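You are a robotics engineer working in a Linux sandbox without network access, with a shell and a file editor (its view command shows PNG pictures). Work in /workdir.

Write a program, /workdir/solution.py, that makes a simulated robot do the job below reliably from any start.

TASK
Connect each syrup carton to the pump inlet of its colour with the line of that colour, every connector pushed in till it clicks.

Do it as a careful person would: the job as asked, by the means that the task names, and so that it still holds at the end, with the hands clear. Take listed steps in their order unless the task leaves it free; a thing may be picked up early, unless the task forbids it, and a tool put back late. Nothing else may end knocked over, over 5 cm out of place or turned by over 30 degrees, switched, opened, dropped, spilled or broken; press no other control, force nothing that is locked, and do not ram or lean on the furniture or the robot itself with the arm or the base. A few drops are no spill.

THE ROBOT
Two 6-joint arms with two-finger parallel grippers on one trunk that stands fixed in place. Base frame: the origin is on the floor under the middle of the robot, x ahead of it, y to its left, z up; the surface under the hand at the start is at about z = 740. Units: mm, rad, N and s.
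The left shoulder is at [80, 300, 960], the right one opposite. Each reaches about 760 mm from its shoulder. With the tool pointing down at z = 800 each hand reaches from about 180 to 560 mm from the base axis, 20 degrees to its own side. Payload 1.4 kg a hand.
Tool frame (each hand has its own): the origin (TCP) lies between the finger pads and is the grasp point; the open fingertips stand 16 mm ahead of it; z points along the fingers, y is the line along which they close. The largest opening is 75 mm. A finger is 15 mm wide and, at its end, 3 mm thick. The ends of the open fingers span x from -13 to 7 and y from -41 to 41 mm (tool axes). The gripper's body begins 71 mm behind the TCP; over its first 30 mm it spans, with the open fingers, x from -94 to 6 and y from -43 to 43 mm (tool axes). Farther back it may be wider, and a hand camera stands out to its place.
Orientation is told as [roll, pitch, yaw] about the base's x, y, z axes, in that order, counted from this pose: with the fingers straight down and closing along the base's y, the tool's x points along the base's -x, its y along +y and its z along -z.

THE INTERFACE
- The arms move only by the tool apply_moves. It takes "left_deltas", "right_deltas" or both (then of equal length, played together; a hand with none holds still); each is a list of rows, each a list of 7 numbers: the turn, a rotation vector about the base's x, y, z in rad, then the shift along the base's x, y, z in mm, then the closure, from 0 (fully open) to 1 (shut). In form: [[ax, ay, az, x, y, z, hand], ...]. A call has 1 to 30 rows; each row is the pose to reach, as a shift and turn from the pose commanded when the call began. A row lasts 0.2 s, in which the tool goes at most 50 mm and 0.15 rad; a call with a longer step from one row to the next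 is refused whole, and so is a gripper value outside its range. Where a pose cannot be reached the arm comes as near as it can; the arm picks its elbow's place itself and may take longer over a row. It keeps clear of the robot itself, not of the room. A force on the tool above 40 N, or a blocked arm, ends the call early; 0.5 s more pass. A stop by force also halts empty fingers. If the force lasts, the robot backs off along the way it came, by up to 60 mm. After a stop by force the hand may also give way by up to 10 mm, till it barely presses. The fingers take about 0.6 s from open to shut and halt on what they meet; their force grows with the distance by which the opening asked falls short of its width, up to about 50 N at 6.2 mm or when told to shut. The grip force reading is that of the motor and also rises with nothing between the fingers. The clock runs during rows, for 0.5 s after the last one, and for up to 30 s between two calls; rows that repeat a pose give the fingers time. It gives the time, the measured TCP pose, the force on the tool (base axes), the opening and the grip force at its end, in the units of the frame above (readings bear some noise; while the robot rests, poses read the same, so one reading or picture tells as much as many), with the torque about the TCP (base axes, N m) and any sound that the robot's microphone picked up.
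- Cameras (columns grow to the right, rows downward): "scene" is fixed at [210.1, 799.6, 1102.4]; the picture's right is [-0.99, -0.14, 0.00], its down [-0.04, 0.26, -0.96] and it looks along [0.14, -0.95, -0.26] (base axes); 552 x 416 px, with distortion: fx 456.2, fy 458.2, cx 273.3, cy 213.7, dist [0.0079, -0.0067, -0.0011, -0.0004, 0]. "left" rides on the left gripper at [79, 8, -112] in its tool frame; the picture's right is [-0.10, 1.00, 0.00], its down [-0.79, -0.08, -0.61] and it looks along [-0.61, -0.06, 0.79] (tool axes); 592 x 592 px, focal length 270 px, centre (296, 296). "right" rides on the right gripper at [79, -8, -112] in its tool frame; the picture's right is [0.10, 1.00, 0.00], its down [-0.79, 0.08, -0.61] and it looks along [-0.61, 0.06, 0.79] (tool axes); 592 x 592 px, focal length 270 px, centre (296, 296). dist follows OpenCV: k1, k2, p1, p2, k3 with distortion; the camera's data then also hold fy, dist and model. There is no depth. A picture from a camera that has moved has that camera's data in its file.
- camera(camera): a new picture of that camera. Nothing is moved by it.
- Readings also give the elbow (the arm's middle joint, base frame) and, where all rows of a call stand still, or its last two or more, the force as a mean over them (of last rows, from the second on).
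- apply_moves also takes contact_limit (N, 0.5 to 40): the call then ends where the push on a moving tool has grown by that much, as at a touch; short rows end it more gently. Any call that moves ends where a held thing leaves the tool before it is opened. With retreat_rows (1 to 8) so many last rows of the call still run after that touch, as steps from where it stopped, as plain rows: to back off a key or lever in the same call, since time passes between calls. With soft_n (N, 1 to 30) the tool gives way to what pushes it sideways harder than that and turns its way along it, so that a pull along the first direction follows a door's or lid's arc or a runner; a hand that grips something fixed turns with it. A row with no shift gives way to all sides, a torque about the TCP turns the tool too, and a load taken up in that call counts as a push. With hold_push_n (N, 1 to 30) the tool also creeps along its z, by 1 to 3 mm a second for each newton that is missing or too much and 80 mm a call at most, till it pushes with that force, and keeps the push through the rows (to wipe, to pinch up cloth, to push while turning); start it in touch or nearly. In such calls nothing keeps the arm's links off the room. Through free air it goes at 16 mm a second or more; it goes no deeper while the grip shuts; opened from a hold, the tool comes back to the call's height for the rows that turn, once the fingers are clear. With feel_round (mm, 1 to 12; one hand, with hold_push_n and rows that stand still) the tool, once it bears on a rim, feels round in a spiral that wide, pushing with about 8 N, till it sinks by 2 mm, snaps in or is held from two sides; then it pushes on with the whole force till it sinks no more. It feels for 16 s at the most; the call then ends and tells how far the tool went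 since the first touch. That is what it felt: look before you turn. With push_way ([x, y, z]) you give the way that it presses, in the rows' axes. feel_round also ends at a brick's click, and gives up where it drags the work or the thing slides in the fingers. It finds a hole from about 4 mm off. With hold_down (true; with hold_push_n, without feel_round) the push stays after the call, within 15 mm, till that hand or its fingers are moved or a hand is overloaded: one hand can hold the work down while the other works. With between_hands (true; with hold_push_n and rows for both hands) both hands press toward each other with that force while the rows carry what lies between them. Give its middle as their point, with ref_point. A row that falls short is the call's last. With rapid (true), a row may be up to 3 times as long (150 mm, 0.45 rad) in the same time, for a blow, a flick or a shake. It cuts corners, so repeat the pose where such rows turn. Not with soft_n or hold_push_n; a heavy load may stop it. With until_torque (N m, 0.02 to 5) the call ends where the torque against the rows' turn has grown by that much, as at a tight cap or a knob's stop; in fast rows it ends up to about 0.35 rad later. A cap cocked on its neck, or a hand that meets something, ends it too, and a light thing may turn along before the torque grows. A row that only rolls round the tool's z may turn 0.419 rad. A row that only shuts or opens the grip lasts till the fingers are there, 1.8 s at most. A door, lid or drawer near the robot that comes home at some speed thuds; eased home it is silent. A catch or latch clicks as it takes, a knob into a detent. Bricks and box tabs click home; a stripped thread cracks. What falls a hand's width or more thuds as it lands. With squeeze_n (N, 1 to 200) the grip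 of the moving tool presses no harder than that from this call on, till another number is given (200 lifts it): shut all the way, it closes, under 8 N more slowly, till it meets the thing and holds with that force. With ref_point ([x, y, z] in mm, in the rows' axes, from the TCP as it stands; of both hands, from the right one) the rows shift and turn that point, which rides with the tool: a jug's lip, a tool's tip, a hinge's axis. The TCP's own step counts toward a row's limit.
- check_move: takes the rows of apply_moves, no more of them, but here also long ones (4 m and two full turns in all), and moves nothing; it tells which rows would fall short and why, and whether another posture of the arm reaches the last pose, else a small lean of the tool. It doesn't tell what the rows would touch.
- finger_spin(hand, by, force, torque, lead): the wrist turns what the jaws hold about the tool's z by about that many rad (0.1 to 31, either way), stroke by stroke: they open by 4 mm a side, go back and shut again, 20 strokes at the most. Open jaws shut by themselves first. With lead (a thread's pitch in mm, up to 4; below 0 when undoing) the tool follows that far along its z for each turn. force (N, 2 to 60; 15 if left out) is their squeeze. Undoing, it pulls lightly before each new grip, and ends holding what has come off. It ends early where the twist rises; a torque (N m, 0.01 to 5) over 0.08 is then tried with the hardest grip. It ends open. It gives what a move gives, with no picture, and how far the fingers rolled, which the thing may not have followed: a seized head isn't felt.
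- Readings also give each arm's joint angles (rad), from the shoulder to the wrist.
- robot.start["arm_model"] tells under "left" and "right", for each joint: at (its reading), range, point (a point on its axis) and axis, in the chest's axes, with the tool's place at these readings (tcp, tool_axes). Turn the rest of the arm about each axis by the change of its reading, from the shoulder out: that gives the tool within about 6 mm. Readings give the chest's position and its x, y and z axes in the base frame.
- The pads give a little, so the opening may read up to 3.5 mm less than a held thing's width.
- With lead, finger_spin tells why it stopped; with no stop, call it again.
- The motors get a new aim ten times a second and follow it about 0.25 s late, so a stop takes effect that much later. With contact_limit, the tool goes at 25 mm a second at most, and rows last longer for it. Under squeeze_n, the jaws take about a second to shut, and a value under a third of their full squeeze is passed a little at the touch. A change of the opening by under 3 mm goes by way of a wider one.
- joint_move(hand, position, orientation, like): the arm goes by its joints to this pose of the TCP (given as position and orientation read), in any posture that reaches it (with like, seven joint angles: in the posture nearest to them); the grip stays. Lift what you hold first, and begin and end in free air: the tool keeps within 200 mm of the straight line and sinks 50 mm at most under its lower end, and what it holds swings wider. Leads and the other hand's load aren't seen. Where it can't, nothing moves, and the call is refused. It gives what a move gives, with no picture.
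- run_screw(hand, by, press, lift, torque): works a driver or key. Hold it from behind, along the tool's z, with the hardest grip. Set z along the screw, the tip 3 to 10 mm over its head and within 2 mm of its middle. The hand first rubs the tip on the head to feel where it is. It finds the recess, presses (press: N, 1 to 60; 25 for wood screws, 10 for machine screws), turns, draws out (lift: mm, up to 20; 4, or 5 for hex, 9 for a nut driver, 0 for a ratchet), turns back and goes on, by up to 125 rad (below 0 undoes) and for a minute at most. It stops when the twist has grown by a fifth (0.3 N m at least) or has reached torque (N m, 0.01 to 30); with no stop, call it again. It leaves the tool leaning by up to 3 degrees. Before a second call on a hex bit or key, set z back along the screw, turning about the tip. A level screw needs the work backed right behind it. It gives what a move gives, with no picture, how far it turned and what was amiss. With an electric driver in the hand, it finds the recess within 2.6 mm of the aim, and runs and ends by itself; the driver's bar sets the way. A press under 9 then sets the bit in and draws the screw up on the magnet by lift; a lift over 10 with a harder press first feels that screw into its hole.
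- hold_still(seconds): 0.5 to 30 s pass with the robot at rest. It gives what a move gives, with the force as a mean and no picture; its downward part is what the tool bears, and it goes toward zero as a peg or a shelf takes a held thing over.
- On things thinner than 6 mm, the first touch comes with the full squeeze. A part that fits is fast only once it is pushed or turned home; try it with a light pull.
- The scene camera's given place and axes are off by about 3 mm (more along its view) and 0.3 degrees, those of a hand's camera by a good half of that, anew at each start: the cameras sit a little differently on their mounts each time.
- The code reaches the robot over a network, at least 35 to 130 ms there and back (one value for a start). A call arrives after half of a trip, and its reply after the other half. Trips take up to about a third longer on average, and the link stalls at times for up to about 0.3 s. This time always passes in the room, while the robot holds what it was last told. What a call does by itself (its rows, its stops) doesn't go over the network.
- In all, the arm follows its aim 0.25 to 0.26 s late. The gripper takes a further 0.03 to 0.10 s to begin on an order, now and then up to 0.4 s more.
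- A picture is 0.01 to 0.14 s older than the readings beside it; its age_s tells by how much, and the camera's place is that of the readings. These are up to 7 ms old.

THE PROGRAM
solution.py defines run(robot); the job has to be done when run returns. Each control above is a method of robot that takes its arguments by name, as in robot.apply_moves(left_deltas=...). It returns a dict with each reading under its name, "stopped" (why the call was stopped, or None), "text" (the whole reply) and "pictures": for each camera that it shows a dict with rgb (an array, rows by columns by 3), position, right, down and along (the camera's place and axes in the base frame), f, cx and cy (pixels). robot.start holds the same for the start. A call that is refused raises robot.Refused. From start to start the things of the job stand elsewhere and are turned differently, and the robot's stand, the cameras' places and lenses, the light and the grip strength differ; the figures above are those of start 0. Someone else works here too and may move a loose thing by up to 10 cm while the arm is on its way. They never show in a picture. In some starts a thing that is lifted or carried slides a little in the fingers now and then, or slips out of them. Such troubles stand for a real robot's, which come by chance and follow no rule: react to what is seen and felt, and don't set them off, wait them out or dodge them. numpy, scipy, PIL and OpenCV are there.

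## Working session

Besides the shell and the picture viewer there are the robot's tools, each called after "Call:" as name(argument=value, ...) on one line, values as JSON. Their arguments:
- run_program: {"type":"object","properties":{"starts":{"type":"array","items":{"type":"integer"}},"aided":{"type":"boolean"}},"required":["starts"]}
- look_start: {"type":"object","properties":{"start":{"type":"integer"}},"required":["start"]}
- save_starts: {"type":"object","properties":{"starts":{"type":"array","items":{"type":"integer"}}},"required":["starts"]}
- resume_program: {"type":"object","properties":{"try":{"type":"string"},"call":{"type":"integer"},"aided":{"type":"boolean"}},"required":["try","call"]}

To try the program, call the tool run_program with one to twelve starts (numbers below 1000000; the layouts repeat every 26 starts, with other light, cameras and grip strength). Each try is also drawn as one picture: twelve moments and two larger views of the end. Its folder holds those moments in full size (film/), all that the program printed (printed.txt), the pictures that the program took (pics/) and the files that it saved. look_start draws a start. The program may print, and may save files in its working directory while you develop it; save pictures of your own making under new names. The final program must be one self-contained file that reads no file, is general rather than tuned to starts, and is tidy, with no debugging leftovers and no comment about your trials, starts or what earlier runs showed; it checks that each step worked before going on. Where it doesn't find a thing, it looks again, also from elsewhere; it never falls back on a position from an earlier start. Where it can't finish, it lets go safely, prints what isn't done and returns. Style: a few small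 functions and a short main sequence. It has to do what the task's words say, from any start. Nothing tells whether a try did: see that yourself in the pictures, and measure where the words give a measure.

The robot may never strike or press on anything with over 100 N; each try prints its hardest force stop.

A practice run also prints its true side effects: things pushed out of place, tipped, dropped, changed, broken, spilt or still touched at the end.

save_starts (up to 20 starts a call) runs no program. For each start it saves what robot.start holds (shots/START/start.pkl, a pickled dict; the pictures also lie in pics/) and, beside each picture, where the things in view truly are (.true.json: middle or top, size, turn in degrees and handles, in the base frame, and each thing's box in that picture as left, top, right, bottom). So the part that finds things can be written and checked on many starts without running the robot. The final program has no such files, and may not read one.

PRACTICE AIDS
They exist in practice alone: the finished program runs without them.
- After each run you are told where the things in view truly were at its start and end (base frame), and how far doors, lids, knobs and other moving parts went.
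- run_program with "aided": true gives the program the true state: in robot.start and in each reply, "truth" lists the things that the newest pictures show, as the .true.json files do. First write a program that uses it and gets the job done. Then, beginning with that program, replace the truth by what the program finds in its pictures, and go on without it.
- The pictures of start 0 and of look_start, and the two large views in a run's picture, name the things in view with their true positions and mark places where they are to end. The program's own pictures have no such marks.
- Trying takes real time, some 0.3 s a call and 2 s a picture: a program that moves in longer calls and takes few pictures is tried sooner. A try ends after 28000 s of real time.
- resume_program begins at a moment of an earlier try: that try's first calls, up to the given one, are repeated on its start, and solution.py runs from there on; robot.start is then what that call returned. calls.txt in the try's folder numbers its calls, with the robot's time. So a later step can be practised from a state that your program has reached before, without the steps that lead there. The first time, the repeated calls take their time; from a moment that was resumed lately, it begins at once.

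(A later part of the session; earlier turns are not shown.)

```bash
cd /workdir; wc -l dev/*.py; ls runs | tail -30
```

```text
    38 dev/ba0.py
    38 dev/base0.py
    62 dev/base1.py
    12 dev/data.py
    34 dev/exp1.py
    11 dev/exp10.py
    44 dev/exp11.py
    19 dev/exp2.py
    29 dev/exp3.py
    23 dev/exp4.py
    38 dev/exp5.py
    31 dev/exp6.py
    19 dev/exp7.py
    30 dev/exp8.py
    14 dev/exp9.py
    26 dev/held.py
    56 dev/hook.py
    22 dev/kin.py
    22 dev/lay.py
    24 dev/mont.py
   523 dev/p1_see.py
   152 dev/p2_019.py
   181 dev/p2_arm.py
   104 dev/p2_old.py
   426 dev/p3_019.py
   526 dev/p3_job.py
   355 dev/p3_old.py
    13 dev/t1.py
    12 dev/t10.py
    33 dev/t11.py
     9 dev/t12.py
    18 dev/t13.py
    11 dev/t14.py
    27 dev/t15.py
    22 dev/t16.py
    10 dev/t17.py
     7 dev/t18.py
    12 dev/t19.py
    22 dev/t2.py
     9 dev/t20.py
    22 dev/t21.py
    23 dev/t3.py
    42 dev/t4.py
    25 dev/t5.py
    25 dev/t6.py
    15 dev/t7.py
    22 dev/t8.py
    17 dev/t9.py
     6 dev/tail.py
    34 dev/vis0.py
    78 dev/vis1.py
    20 dev/vw.py
  3393 total
004_start3
004_start9
005_start0
006_start0
007_start0
008_start0
009_start0
010_start0
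011_start0
012_start0
013_start0
014_start0
015_start0
016_start0
017_start0
018_start0
018_start1
018_start3
019_start0
019_start1
019_start19
020_start0
021_start1
021_start10
021_start12
021_start15
021_start19
021_start2
021_start20
021_start7
```

```bash
cd /workdir; cat dev/p3_job.py
```

```text
# ---------------------------------------------------------------- looking about

GAP = 36.0                      # opening with which a connector is taken and let go
CARRY = TABLE + 100             # height at which a held connector clears the plugged ones
HANG = TABLE + 390              # height at which a line hangs clear of the counter
AHEAD = np.array([1.0, 0.0, 0.0])
HAND = np.array([[x, side * y, z] for side in (-1, 1)       # corners of the fingers, the gripper's body and its camera
                 for x, y, z in ((-13, 22, 16), (-94, 43, -71), (-94, 43, -101), (105, 35, -112))])


def far_end(key):
    """The port at the other end of the line."""
    return key[0], 'pump' if key[1] == 'carton' else 'carton'


def span(world, key):
    """How far a port is to the left of its far end."""
    return world.port(key).p[1] - world.port(far_end(key)).p[1]


def front(world, y=None):
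    """The x of the foremost face, near y or anywhere."""
    ports = [world.port(key) for key in PORTS[4:] if world.sightings[key]]
    return min([world.face()] + [port.p[0] - 50 * abs(np.sin(port.heading)) for port in ports
                                 if y is None or abs(port.p[1] - y) < 55])


def drawn_back(world, pose, height):
    """The pose at a safe height and distance from the cartons and the pump."""
    reach = max(pose.points(HAND)[:, 0]) + 45 - front(world)
    return pose.shifted([-max(reach, 0), 0, max(height - pose.p[2], 0)])


def travel(arm, goal):
    """Moves the empty hand over the lines."""
    start = arm.pose
    if np.linalg.norm((goal - start)[:3]) > 15:
        stops = [drawn_back(arm.world, pose, TABLE + 130) for pose in (start, goal)]
        arm.go(*[stop for stop, end in zip(stops, (start, goal)) if np.linalg.norm(stop.p - end.p) > 5], goal)


def park(arm):
    travel(arm, Pose([300, arm.sign * 400, 1000], hand_axes(0, 0.3)))


def call_up(arms, arm):
    """Clears the way for one arm."""
    for other in arms:
        if other is not arm and not other.held:
            park(other)
    return arm


def nearest(arms, y):
    """The free arm that is nearest to y, with the way cleared for it."""
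    return call_up(arms, max((arm for arm in arms if not arm.held), key=lambda arm: arm.sign * y))


def look_from(arm, x, y, z=TABLE + 150, tilt=0.5):
    y = arm.sign * max(arm.sign * y, -150)
    heading = 0.5 * np.arctan2(y - arm.sign * 300, 500)
    travel(arm, Pose([max(min(x, front(arm.world) - 95), 315), y, z], hand_axes(heading, tilt)))
    return arm.look()


def survey(arms):
    """Finds the ports, and with them how each arm's readings are off."""
    world = arms[0].world
    for arm in arms:
        call_up(arms, arm)
        for x, y, z, heading, tilt in ((330, 230, 950, 0, 0.45), (350, -20, 880, 0.3, 0.65), (380, 150, 830, -0.3, TILT)):
            arm.go(Pose([x, arm.sign * y, z], hand_axes(arm.sign * heading, tilt)))
            arm.look()
    for y in (300, -300, 100, -100, 420, -420, 200, -200, 0):
        if not all(world.sightings.values()):
            look_from(nearest(arms, y), 380, y, TABLE + 120, 0.65)
    log('ports', [(key[0][:3] + key[1][0], world.port(key).p[:2].round().tolist(), round(np.degrees(world.port(key).heading)), world.sightings[key]) for key in PORTS])  #D
    if not all(world.sightings.values()):
        raise Setback('not all the ports were found')


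def loose_ends(view, colour, world):
    """The loose connectors of a colour in a picture, each with a mark for how well it was seen."""
    found = find_connectors(view, colour, world.face())
    log('  found', colour, [(c.p[:2].round().tolist(), round(np.degrees(c.heading)), round(float(q), 2)) for c, q in found])  #D
    return [(pose, quality - max(0, np.linalg.norm(pose.p - view.pose.p) - 270) / 300) for pose, quality in found
            if pose.p[0] < front(world, pose.p[1]) - 7 and abs(pose.p[1] - world.middle()) < 440]


def find_ends(arms, colour):
    """Finds the loose connectors of a line; gives them from right to left."""
    world = arms[0].world
    wanted, y = 2 - sum(key[0] == colour for key in world.plugged), world.lines.get(colour, world.middle())
    seen, spot, closer = [], (world.face() - 130, y), 0
    shifts = [-90, 90, -220, 220, -380, 380, -540, 540]
    while spot:
        seen += loose_ends(look_from(nearest(arms, spot[1]), *spot), colour, world)
        ends = []
        for pose, mark in sorted(seen, key=lambda item: -item[1]):
            if len(ends) < wanted and all(np.linalg.norm(pose.p - other.p) > 16 for other, _ in ends):
                ends.append((pose, mark))
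        if ends and min(mark for _, mark in ends) < 0.7 and closer < 2:
            doubtful = min(ends, key=lambda item: item[1])[0]
            spot, closer = (doubtful.p[0] - 25, doubtful.p[1] + (25, -45)[closer]), closer + 1
        elif len(ends) < wanted and shifts and (not ends or len(shifts) > 4):
            spot = (345, np.clip(y + shifts.pop(0), -480, 480))
        else:
            spot = None
    if not ends:
        raise Setback(f'no loose {colour} connector was found')
    world.lines[colour] = np.mean([pose.p[1] for pose, _ in ends])
    left = level(np.clip(np.mean([pose.heading for pose, _ in ends]), -0.8, 0.8))[:, 1]
    return sorted((pose for pose, _ in ends), key=lambda pose: pose.p @ left)


def inspect(arms):
    """Looks at all the ports; one that shows its open mouth is not plugged."""
    world = arms[0].world
    for group in np.split(np.argsort([world.port(key).p[1] for key in PORTS]), [2, 6]):
        y = np.mean([world.port(PORTS[k]).p[1] for k in group])
        arm = nearest(arms, y)
        arm.closure = 0.0
        view = look_from(arm, world.face() - 130, y, TABLE + 170)
        for key in (PORTS[k] for k in group):
            if find_hole(view, world.port(key), key[0]):
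                log('OPEN', key)  #D
                world.plugged.discard(key)


# ---------------------------------------------------------------- handling the cartons and the lines

def square(arms, key):
    """Slides a carton that stands forward or askew back against the rail, which takes the push of plugging."""
    world, hand = arms[0].world, Pose([-21, 0, 15], hand_axes(0, 0.95))
    for _ in range(2):
        port = world.port(key)
        if port.p[0] > world.face() - 4 and abs(port.heading) < 0.04:
            return
        arm = nearest(arms, port.p[1])
        arm.closure = 0.25
        home = Pose([world.face(), port.p[1] + 70 * np.sin(port.heading), PORT_Z], NEUTRAL)
        travel(arm, (port @ hand).shifted(-30 * AHEAD))
        arm.go((port @ hand).shifted(-3 * AHEAD), step=10, learn=False)
        path = between(port @ hand, (home @ hand).shifted(3 * AHEAD), 4)
        forces = [8] + [15] * len(path) + [18, 21, 21, 21, 21, 6, 6]
        arm.press([port @ hand] + path + path[-1:] * 7, np.outer(forces, AHEAD), np.array([-10, 0, 16]))
        log('  squared', dg(arm.pose - home @ hand), state(arm))  #D
        world.place(key, home)
        arm.go(arm.pose.shifted(-30 * AHEAD), step=15, learn=False)
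        look_from(arm, world.face() - 110, home.p[1], TABLE + 130, 0.6)
        log('square', key, port.p[:2] - [world.face(), 0], round(np.degrees(port.heading), 1), '->', world.port(key).p[:2] - [world.face(), 0], round(np.degrees(world.port(key).heading), 1), [(t['centre'], t['yaw'] + 90) for t in arm.robot.truth or [] if 'carton' in t['name'] and abs(t['centre'][1] - home.p[1]) < 40])  #D


def grasp_pose(connector, up, tilt):
    """The hand's pose that has the fingertips beside a connector lying on the counter."""
    heading = connector.heading if tilt > 0 else wrap(2 * connector.heading) / 2
    ahead, below = 21.5 * np.sin(tilt), 16 * np.cos(tilt) + max(7 * np.sin(tilt), -13 * np.sin(tilt)) + 1.2
    place = connector.p - level(heading)[:, 0] * ahead
    return Pose([*place[:2], TABLE + below + up], hand_axes(heading, tilt))


def can_stand(arm, pose):
    """Whether the hand can come down to a pose on the counter, clear of the cartons and the pump."""
    return (all(x < front(arm.world, y) - 6 for x, y, _ in pose.points(HAND))
            and all(arm.room(pose.shifted(UP * up)) > 0.06 for up in (0, 60)))


def touch_down(arm, pose):
    path = arm.route(pose, step=8)
    arm.follow(path, learn=False)
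    arm.send([path[-1] + arm.trail(arm.way) + arm.lean(-UP, np.array([7, 0, 16]))] * 2)


def carry(arm, *poses):
    """Moves a held connector stage by stage; goes back a stage and gives up if its line is caught."""
    for pose in poses:
        for stage in between(arm.pose, pose, 110, 1.0):
            before = arm.pose
            if np.linalg.norm((stage - before)[:3]) > 10:
                arm.go(stage, step=25)
                log('   carry', (arm.pose.p - stage.p), stage.p)  #D
            if np.linalg.norm(arm.pose.p - stage.p) > 20:
                arm.go(before, step=25)
                raise Setback(f'the {arm.colour} line is caught')


def pick(arm, connector, colour, tilt):
    """Takes a connector up from the counter."""
    arm.closure = 1 - GAP / 75
    travel(arm, grasp_pose(connector, 60, tilt))
    closer, quality = fit_connector([arm.look()], colour, connector, np.array([6, 6, 1.0, 0.1, 0.04, 0.15]))
    log('  prefit', closer.p - connector.p, round(np.degrees(closer.heading - connector.heading)), round(quality, 2))  #D
    if quality < 0.25:
        raise Setback(f'the {colour} connector is not where it was seen')
    if quality > 0.6:
        connector = closer
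    arm.settle(grasp_pose(connector, 24, tilt), -UP, 2.5)
    touch_down(arm, grasp_pose(connector, -1, tilt))
    arm.grip(0)
    tool = arm.pose
    log('  shut', dg(tool - grasp_pose(connector, 0, tilt)), state(arm))  #D
    if not 13.5 < arm.reading('opening') < 19:
        arm.grip(GAP)
        arm.go(grasp_pose(connector, 60, tilt))
        raise Setback(f'the {colour} connector was not gripped')
    skew = np.arctan2(-tool.R[0, 1], tool.R[1, 1]) - connector.heading
    axes = level(connector.heading + wrap(2 * skew) / 2)
    place = tool.p + axes[:, 0] * ((connector.p - tool.p) @ axes[:, 0])
    arm.held, arm.colour = tool.inverse() @ Pose([*place[:2], TABLE + FLAT], axes), colour
    arm.go(tool.shifted(UP * 30), drawn_back(arm.world, tool, CARRY), step=20)


def let_go(arm):
    arm.held = None
    arm.grip(GAP)
    tool = arm.pose
    arm.go(tool.shifted(UP * 20 - 18 * tool.R[:, 2]), drawn_back(arm.world, tool, CARRY + 20), step=20)


def put_down(arm, y):
    """Lays the held connector on the counter at y, pointing as nearly at the ports as the arm allows."""
    heading = (arm.pose @ arm.held).heading
    tools = [Pose([front(arm.world) - back, y, TABLE + FLAT], level(share * heading)) @ arm.held.inverse()
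             for share in (0, 0.3, 0.6, 1) for back in (92, 120, 150)]
    tool = next((tool for tool in tools if can_stand(arm, tool)), tools[0])
    arm.go(drawn_back(arm.world, arm.pose, CARRY), tool.shifted(UP * 70), tool.shifted(UP * 20), step=30)
    touch_down(arm, tool)
    arm.world.lines[arm.colour] = y
    let_go(arm)


def grasps(arms, connector, y):
    """The free arms and tilts of the hand with which a connector can be taken, best first for going on to y."""
    free = sorted((arm for arm in arms if not arm.held), key=lambda arm: -arm.sign * y)
    choices = [(arm, tilt) for tilt in (TILT, 0.5, 0.25, 0.0, -0.3) for arm in free
               if can_stand(arm, grasp_pose(connector, 0, tilt))]
    if not choices:
        raise Setback('a connector is out of reach')
    return choices


def fetch(arms, key, ends=None):
    """Picks up the connector for a port, with an arm that reaches both; lays it better first if none does."""
    world = arms[0].world
    for _ in range(4):
        connector = (ends or find_ends(arms, key[0]))[-1 if span(world, key) > 0 else 0]
        square(arms, key)
        port, ends = world.port(key), None
        choices = grasps(arms, connector, port.p[1])
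        fit = [(arm, tilt) for arm, tilt in choices
               if tilt == TILT and arm.room(Pose(port.points([-20, 0, 9]), hand_axes(0))) > 0.15]
        arm, tilt = (fit or choices)[0]
        log('fetch', key, arm.side, round(tilt, 2), bool(fit), connector.p - [world.face(), world.middle(), 0], round(np.degrees(connector.heading)))  #D
        pick(call_up(arms, arm), connector, key[0], tilt)
        if fit:
            return arm
        put_down(arm, connector.p[1] + np.clip(port.p[1] - connector.p[1], -60, 60) * (tilt == TILT))
    raise Setback(f'the {key[0]} connector could not be laid within reach')


def hang(arm, y):
    """Lifts the held line clear of the counter and takes it to y."""
    start = arm.pose.p[1]
    stops = ((start, TABLE + 210), (arm.sign * max(arm.sign * start, 50), HANG), (y, HANG))
    arm.go(*[Pose([410, y, z], hand_axes(0)) for y, z in stops], step=25)


def land(arm, free, held):
    """Lowers a hanging line so that its free end comes to lie at one y; the hand ends at the other."""
    x, y = front(arm.world), free + 45 * np.sign(held - free)
    arm.go(Pose([x - 20, y, HANG], hand_axes(0)), step=20)
    stops = ((x - 20, y, HANG - 60), (x - 50, (y + held) / 2, TABLE + 220), (x - 105, held, TABLE + 120))
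    arm.go(*[Pose(stop, hand_axes(0)) for stop in stops], step=25)
    arm.world.lines[arm.colour] = free


# ---------------------------------------------------------------- plugging in

# Where the tip is aimed in turn, in mm toward the arm's own side and up: on touching, it slides the other way.
SPOTS = [(0.0, 1.5), (1.5, 2.5), (-1.8, 1.5), (0.0, 4.0), (3.0, 1.5)]
# The ever harder pushes: force in N, and how far the connector is waggled, in rad.
PUSHES = [(19, 0.0), (27, 0.0), (30, 0.035), (33, 0.05)]


def tip_in(arm, port):
    """The place of the held connector's tip in a port's axes."""
    return (port.inverse() @ arm.pose @ arm.held).points([TIP, 0, 0])


def presenting(arm, port, tip, skew=0.0):
    """The hand's pose that has the connector in line with a port, its tip at that place in the port's axes."""
    tilt = np.arctan2(arm.held.R[2, 0], -arm.held.R[2, 2])
    excess = tilt - np.clip(tilt, TILT - 0.03, TILT + 0.04)
    return port @ Pose(tip, turn([0, excess, skew])) @ Pose([-TIP, 0, 0], NEUTRAL) @ arm.held.inverse()


def look_at_held(arm):
    """Takes a picture and notes how the connector now sits in the fingers."""
    view = arm.look()
    connector, clarity = fit_held(view, view.tool @ arm.held)
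    log('  held', dg(connector - view.tool @ arm.held), round(clarity, 2), [d['key'][0][:3] + d['key'][1][0] for d in view.discs])  #D
    if clarity > 0.55:
        arm.held = view.tool.inverse() @ connector


def sight_port(arm, key):
    """Carries the connector before its port and looks at the mouth through the fingers; gives the port's pose."""
    world = arm.world
    long, second = abs(span(world, key)) > 200, far_end(key) in world.plugged
    side = np.sign(span(world, key)) * (1 if long and not second else -1)
    way = CARRY + 50 * (long and second)
    for aside, height in ((45, CARRY), (60, CARRY), (20, CARRY + 40)):
        over = presenting(arm, world.port(key), [-40, side * aside, 0])
        if abs(over.p[1] - arm.pose.p[1]) > 70:
            carry(arm, drawn_back(world, arm.pose, way), drawn_back(world, over, way))
        carry(arm, drawn_back(world, over, height))
        look_at_held(arm)
        port = world.port(key)
        peek = presenting(arm, port, [-28, -2.5 * arm.sign, -14])
        arm.go(drawn_back(world, peek, CARRY), peek.shifted(-8 * port.R[:, 0]), step=20)
        if arm.settle(peek, port.R[:, 0], 3) > 6:
            raise Setback(f'the {arm.colour} line holds the hand back')
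        view = arm.look()
        port = find_hole(view, world.port(key), key[0])
        log('  hole', port and port.p - world.port(key).p, world.port(key).p, round(np.degrees(world.port(key).heading), 1))  #D
        if port:
            return arm.pose @ view.tool.inverse() @ port
    raise Setback(f'the {key[0]} port of the {key[1]} was not seen')


def touch_port(arm, port, spot):
    """Sets the tip lightly against the port."""
    aim = [(arm.sign * 300 - port.p[1]) / 300 + arm.sign * (spot[0] + 0.4), spot[1]]
    if arm.settle(presenting(arm, port, [-7, *aim]), port.R[:, 0], 1.0) > 4:
        raise Setback(f'the {arm.colour} line holds the hand back')
    for depth in (3, 7, 11, 15):
        arm.follow(arm.route(presenting(arm, port, [depth, *aim]), step=2.5), learn=False)
        log('  at face', tip_in(arm, port))  #D
        if tip_in(arm, port)[0] < depth - 2:
            return
    arm.go(presenting(arm, port, [-15, *aim]), step=8, learn=False)
    raise Setback(f'the {arm.colour} connector does not reach its port')


def push(arm, port, forces, lead, waggle=0.0):
    """Pushes the tip along a port with one force after the other; gives how far it went."""
    start = tip_in(arm, port)
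    poses = [presenting(arm, port, start + lead * AHEAD, waggle * (force > 20) * (-1) ** (k // 2)) for k, force in enumerate(forces)]
    forces = [port.R @ [force, 0, 0.005 * force * max(force - 18, 0)] for force in forces]
    arm.press(poses, forces, arm.held.points([TIP, 0, 0]))
    log('  push', round(max(np.array(forces)[:, 0])), tip_in(arm, port), dg(arm.pose - presenting(arm, port, [0, 0, 0]))[3:], arm.reading('contact_force'))  #D
    return tip_in(arm, port)[0] - start[0]


def push_home(arm, port, inside=False):
    """Pushes ever harder till the connector clicks; gives up early if the tip has not sunk in."""
    arm.clicked, sunk = False, 0.0
    for force, waggle in PUSHES:
        sunk += push(arm, port, [force - 10, force - 5] + [force] * (7 if waggle else 4) + [8, 7], 2.5, waggle)
        if arm.clicked or (force > 20 and sunk < 5.5 and not inside):
            break
    push(arm, port, (0, 0), -2)
    return arm.clicked


def withdraw(arm, port):
    """Draws the tip back too lightly to drag a carton along; tells whether it came free."""
    moves = [push(arm, port, (-3, -5, -5, -5), -4) for _ in range(3)]
    if moves[-1] > -2.5:
        return False
    arm.go(presenting(arm, port, [min(tip_in(arm, port)[0] - 8, -15), 0, 0]), step=8, learn=False)
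    return True


def regrip(arm, port):
    """Lets a connector that is jammed in its port right itself, and takes it again."""
    pose = presenting(arm, port, [tip_in(arm, port)[0] - 1, 0, 0])
    arm.grip(GAP)
    arm.settle(pose, port.R[:, 0], 1.5)
    arm.grip(0)


def plug(arm, key):
    """Pushes the held connector into its port till it clicks, and lets go."""
    world = arm.world
    for spot in SPOTS:
        port = sight_port(arm, key)
        touch_port(arm, port, spot)
        if not push_home(arm, port):
            log('MISS', key, tru(arm.robot, key[0] + ' connector'))  #D
            if withdraw(arm, port):
                continue
            for _ in range(3):
                if not arm.clicked:
                    log('REGRIP')  #D
                    regrip(arm, port)
                    push_home(arm, port, inside=True)
        world.place(key, Pose((arm.pose @ arm.held).points([HALF - 3, 0, 0]), port.R))
        world.plugged.add(key)
        world.lines[key[0]] = port.p[1] - 90 * np.sign(span(world, key))
        if not arm.clicked:
            world.jammed.add(key)
        let_go(arm)
        log('PLUGGED', key, arm.clicked, arm.reply['t'], tru(arm.robot, key[0] + ' connector'))  #D
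        return
    raise Setback(f'the {key[0]} connector did not go into the {key[1]}')


# ---------------------------------------------------------------- the job

def attempt(arms, colour, step, tries=4):
    """Runs a step; after a setback lays down what is held of that line and begins afresh."""
    for _ in range(tries):
        try:
            return step()
        except Setback as setback:
            print(setback)
            log('SETBACK', setback)  #D
        for arm in arms:
            if arm.held and arm.colour == colour:
                release(arm)


def release(arm):
    """Lays down the connector, if the hand still has it."""
    try:
        if arm.reading('opening') >= 10:
            put_down(arm, arm.pose.p[1])
    except Setback as setback:
        print(setback)
    if arm.held:
        let_go(arm)


def connect(arms, key):
    if key not in arms[0].world.plugged:
        attempt(arms, key[0], lambda: plug(fetch(arms, key), key))


def connect_outer(arms, key):
    """Plugs an outer carton; its line is first drawn out from among the others if it lies too far in."""
    world = arms[0].world
    y, out = world.port(key).p[1], np.sign(span(world, key))
    ends = find_ends(arms, key[0])
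    log('outer', key, [(end.p[:2] - [world.face(), world.middle()], round(np.degrees(end.heading))) for end in ends])  #D
    arm = fetch(arms, key, ends)
    if min(out * (end.p[1] - y) for end in ends) < -70:
        carry(arm, Pose([front(world) - 100, y + out * 45, CARRY + 20], hand_axes(0)))
        hang(arm, y + out * 15)
        land(arm, y - out * 30, y + out * 60)
        log('landed', tru(arm.robot, key[0] + ' connector'))  #D
    plug(arm, key)


def lay_aside(arms, key):
    """Lays an outer line's free end before its carton, where the inner line will not pass over it."""
    world = arms[0].world
    y, out = world.port(key).p[1], np.sign(span(world, key))
    for _ in range(3):
        connector = find_ends(arms, key[0])[0 if out > 0 else -1]
        log('aside', key, connector.p[:2] - [world.face(), world.middle()], round(np.degrees(connector.heading)))  #D
        if out * (connector.p[1] - y) > -65:
            return
        arm, tilt = grasps(arms, connector, y)[0]
        pick(call_up(arms, arm), connector, key[0], tilt)
        put_down(arm, y - out * 30)


def swap(arms, lifted, dragged):
    """Two lines lie before each other's cartons: one hangs in a hand while the other goes across."""
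    world = arms[0].world
    y, out = world.port(lifted).p[1], np.sign(span(world, lifted))
    arm = fetch(arms, lifted)
    hang(arm, y + out * 90)
    log('hang', state(arm))  #D
    connect(arms, dragged)
    land(call_up(arms, arm), y - out * 95, y)
    log('landed', tru(arm.robot, lifted[0] + ' connector'))  #D
    plug(arm, lifted)


def connect_all(arms):
    """The outer cartons first, then the inner lines, and last the outer lines over them to the pump."""
    world = arms[0].world
    cartons = sorted(PORTS[4:], key=lambda key: world.port(key).p[1])
    outer, inner = cartons[::-3], cartons[1:3] if world.middle() < 0 else cartons[2:0:-1]
    world.lines = {key[0]: world.middle() + y for key, y in zip(cartons, (-240, 80, -70, 230))}
    for key in cartons[::-1]:
        square(arms, key)
    for key in outer[::-1]:
        attempt(arms, key[0], lambda: connect_outer(arms, key))
        attempt(arms, key[0], lambda: lay_aside(arms, key))
    save('s1', arms)  #D
    attempt(arms, inner[0][0], lambda: swap(arms, *inner))
    for key in inner:
        connect(arms, key)
        connect(arms, far_end(key))
    save('s2', arms)  #D
    for key in outer:
        connect(arms, far_end(key))


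def run(robot):
    robot = Rec(robot)  #D
    world = Map()
    arms = [Arm(robot, side, world) for side in ('left', 'right')]
    arms[0].partner, arms[1].partner = arms[::-1]
    try:
        survey(arms)
        connect_all(arms)
        for _ in range(2):
            inspect(arms)
            if len(world.plugged) == len(PORTS):
                break
            for key in PORTS[::-1]:
                connect(arms, key)
    except (Setback, robot.Refused) as setback:
        print(setback)
    for arm in arms:
        if arm.held:
            release(arm)
        park(arm)
    missing = [f'{colour} line to the {owner}' for colour, owner in PORTS if (colour, owner) not in world.plugged - world.jammed]
    print('Not done: ' + ', '.join(missing) if missing else 'All eight connectors clicked in.')
```

```bash
cd /workdir; cat dev/p2_arm.py
```

```text
# ---------------------------------------------------------------- the arms

TILT = np.radians(48)           # the hand leans forward: its body clears the cartons, its camera the counter
STIFFNESS = np.array([80, 80, 80, 10, 10, 10]) * 1e3    # of each joint, N mm per rad
FRICTION = np.array([9, 28, 20, 19, 19, 14]) * 1e-3     # by how much a moving joint trails its command, rad
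STAND = 200.0                   # the least x at which a hand's camera is clear of the robot's stand


class Setback(Exception):
    """A step did not work."""


def hand_axes(heading, tilt=TILT):
    return level(heading) @ turn([0, -tilt, 0]) @ DOWN


def read_pose(reply, side):
    axes = Rotation.from_euler('xyz', reply[side + '_orientation']).as_matrix() @ DOWN
    return Pose(reply[side + '_position'], axes)


def between(start, end, step=40.0, swing=0.12):
    """Evenly spaced poses after start, up to end."""
    twist = end - start
    count = int(max(1, np.ceil(np.linalg.norm(twist[:3]) / step), np.ceil(np.linalg.norm(twist[3:]) / swing)))
    return [start + twist * k / count for k in range(1, count + 1)]


class Arm:
    """One arm, moved and read in the frame of the map."""

    def __init__(self, robot, side, world):
        self.robot, self.side, self.world = robot, side, world
        self.sign = 1 if side == 'left' else -1
        self.chain, self.reply = Chain(robot.start, side), robot.start
        self.aim = read_pose(robot.start, side)
        self.mount = self.aim.inverse() @ camera_pose(robot.start['pictures'][side])
        self.lag, self.way = np.array([-FRICTION, FRICTION]), np.zeros(6)
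        self.closure, self.white, self.clicked = 0.0, None, False
        self.held, self.colour = None, None     # pose in the tool's axes and colour of the connector in the hand
        self.partner = None

    def reading(self, name):
        return np.array(self.reply[f'{self.side}_{name}'])

    @property
    def joints(self):
        return self.reading('joint angles')[JOINTS]

    def error(self, joints):
        return self.chain.faults(joints) @ self.world.mean[self.world.slot(self.side)]

    @property
    def pose(self):
        return self.chain.forward(self.joints)[0] + self.error(self.joints)

    def joints_for(self, pose, near=None):
        joints = self.joints if near is None else near
        for _ in range(3):
            joints = self.chain.solve(pose + -self.error(joints), joints)
        return joints

    def room(self, pose):
        """How far, in rad, the joints stay from their stops at a pose; below zero if it is out of reach."""
        joints = self.chain.home
        for point in between(self.chain.tool, pose, 120, 0.4):
            joints = self.chain.solve(point, joints)
        joints = self.joints_for(pose, joints)
        tool = self.chain.forward(joints)[0]
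        if np.linalg.norm(tool + self.error(joints) - pose) > 1 or (tool @ self.mount).p[0] < STAND:
            return -1.0
        return min((joints - self.chain.limits[:, 0]).min(), (self.chain.limits[:, 1] - joints).min())

    def note(self, reply, aim):
        """Keeps a move's reply; a stop sets the commanded pose of both arms to the measured one."""
        self.aim = aim
        self.clicked |= bool(re.search(r'heard:.*(snap|click)', reply['text']))
        for arm in (self, self.partner):
            arm.reply = reply
            if reply['stopped']:
                arm.aim = read_pose(reply, arm.side)

    def send(self, commands):
        """Commands the joint angles row by row; gives False if the robot stopped early or fell short."""
        aims = []
        for joints in commands:
            aims += between(aims[-1] if aims else self.aim, self.chain.forward(joints)[0], 48, 0.145)
        for first in range(0, len(aims), 30):
            rows = [[*map(float, np.roll(aim - self.aim, 3)), self.closure] for aim in aims[first:first + 30]]
            self.note(self.robot.apply_moves(**{self.side + '_deltas': rows}), aims[first + len(rows) - 1])
            stopped, short = self.reply['stopped'], 'out of reach' in self.reply['text']
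            if short and not stopped:
                self.realign()
            if self.held and self.reading('opening') < 10:
                raise Setback(f'the {self.colour} connector slipped out of the {self.side} hand')
            if stopped or short:
                return False
        return True

    def realign(self):
        """After a move that fell short the commanded pose is unknown: commands one nearby outright."""
        here = self.aim = read_pose(self.reply, self.side)
        for shift in ([10, 0, 25], [0, self.sign * 25, 10], [-10, 0, -5]):
            try:
                reply = self.robot.joint_move(
                    hand=self.side, position=(here.p + shift).tolist(), like=self.reading('joint angles').tolist(),
                    orientation=Rotation.from_matrix(here.R @ DOWN).as_euler('xyz').tolist())
                return self.note(reply, here.shifted(shift))
            except self.robot.Refused:
                continue

    def trail(self, way):
        """By how much the joints trail their command while each moves that way, from -1 to 1."""
        return self.lag.mean(0) + way * (self.lag[1] - self.lag[0]) / 2

    def lean(self, force, point):
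        """The change of command by which a point of the tool presses with that force."""
        tool, jacobian = self.chain.forward(self.joints)
        return jacobian.T @ np.r_[force, np.cross(tool.R @ point, force)] / STIFFNESS

    def press(self, poses, forces, point):
        """Commands pose after pose, with a point of the tool pressing with force after force."""
        self.send([self.joints_for(pose) + self.trail(0) + self.lean(force, point) for pose, force in zip(poses, forces)])

    def follow(self, path, learn=True):
        """Leads the joints along a path, making up for their friction, and learns that friction."""
        commands, runs, last = [], np.zeros(6), self.joints
        for joints in path:
            step, last = joints - last, joints
            self.way = np.clip(self.way + step / 0.002, -1, 1)
            runs = np.where(runs * step < 0, step, runs + step)
            commands.append(joints + self.trail(self.way))
        arrived = self.send(commands + commands[-1:])
        if arrived and learn:
            for joint in np.nonzero(np.abs(runs) > 0.012)[0]:
                self.lag[int(runs[joint] > 0), joint] += 0.6 * np.clip(last[joint] - self.joints[joint], -0.015, 0.015)
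            self.lag = np.clip(self.lag, np.outer([-3, -0.7], FRICTION), np.outer([0.7, 3], FRICTION))
        return arrived

    def route(self, *poses, step=40.0):
        path, start = [self.joints], self.pose
        for pose in poses:
            for point in between(start, pose, step):
                path.append(self.joints_for(point, path[-1]))
            start = pose
        return path[1:]

    def go(self, *poses, step=40.0, learn=True):
        return self.follow(self.route(*poses, step=step), learn)

    def settle(self, pose, onward, tolerance):
        """Comes to rest in line with a pose, by short run-ups of all joints in the onward direction; gives the miss."""
        joints = self.joints_for(pose)
        run_up = 0.02 * np.sign(self.joints_for(pose.shifted(onward), joints) - joints)
        path = self.route(pose)[:-1]
        for _ in range(4):
            self.follow(path + [joints - run_up, joints - run_up, joints - run_up / 2, joints])
            log('   settle', dg(self.pose - pose))  #D
            path, miss = [], np.linalg.norm(np.cross(self.pose.p - pose.p, onward))
            if miss < tolerance:
                break
        return miss

    def grip(self, opening):
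        self.closure = float(np.clip(1 - opening / 75, 0, 1))
        self.note(self.robot.apply_moves(**{self.side + '_deltas': [[0, 0, 0, 0, 0, 0, self.closure]] * 2}), self.aim)

    def look(self):
        """Takes a picture, improves the map with the ports in it, and gives it as a View."""
        picture = self.robot.camera(camera=self.side)['pictures'][self.side]
        tool, joints = self.chain.forward(self.joints)[0], self.joints
        view = View(picture, self.pose @ self.mount, self.white)
        if self.white is None:
            self.white = view.white
        view.discs = find_discs(view, self.world.face())
        view.pose = self.world.observe(self.side, self.chain.faults(joints), tool, self.mount, view.discs)
        view.tool = view.pose @ self.mount.inverse()
        seen(self, view, picture)  #D
        return view
```

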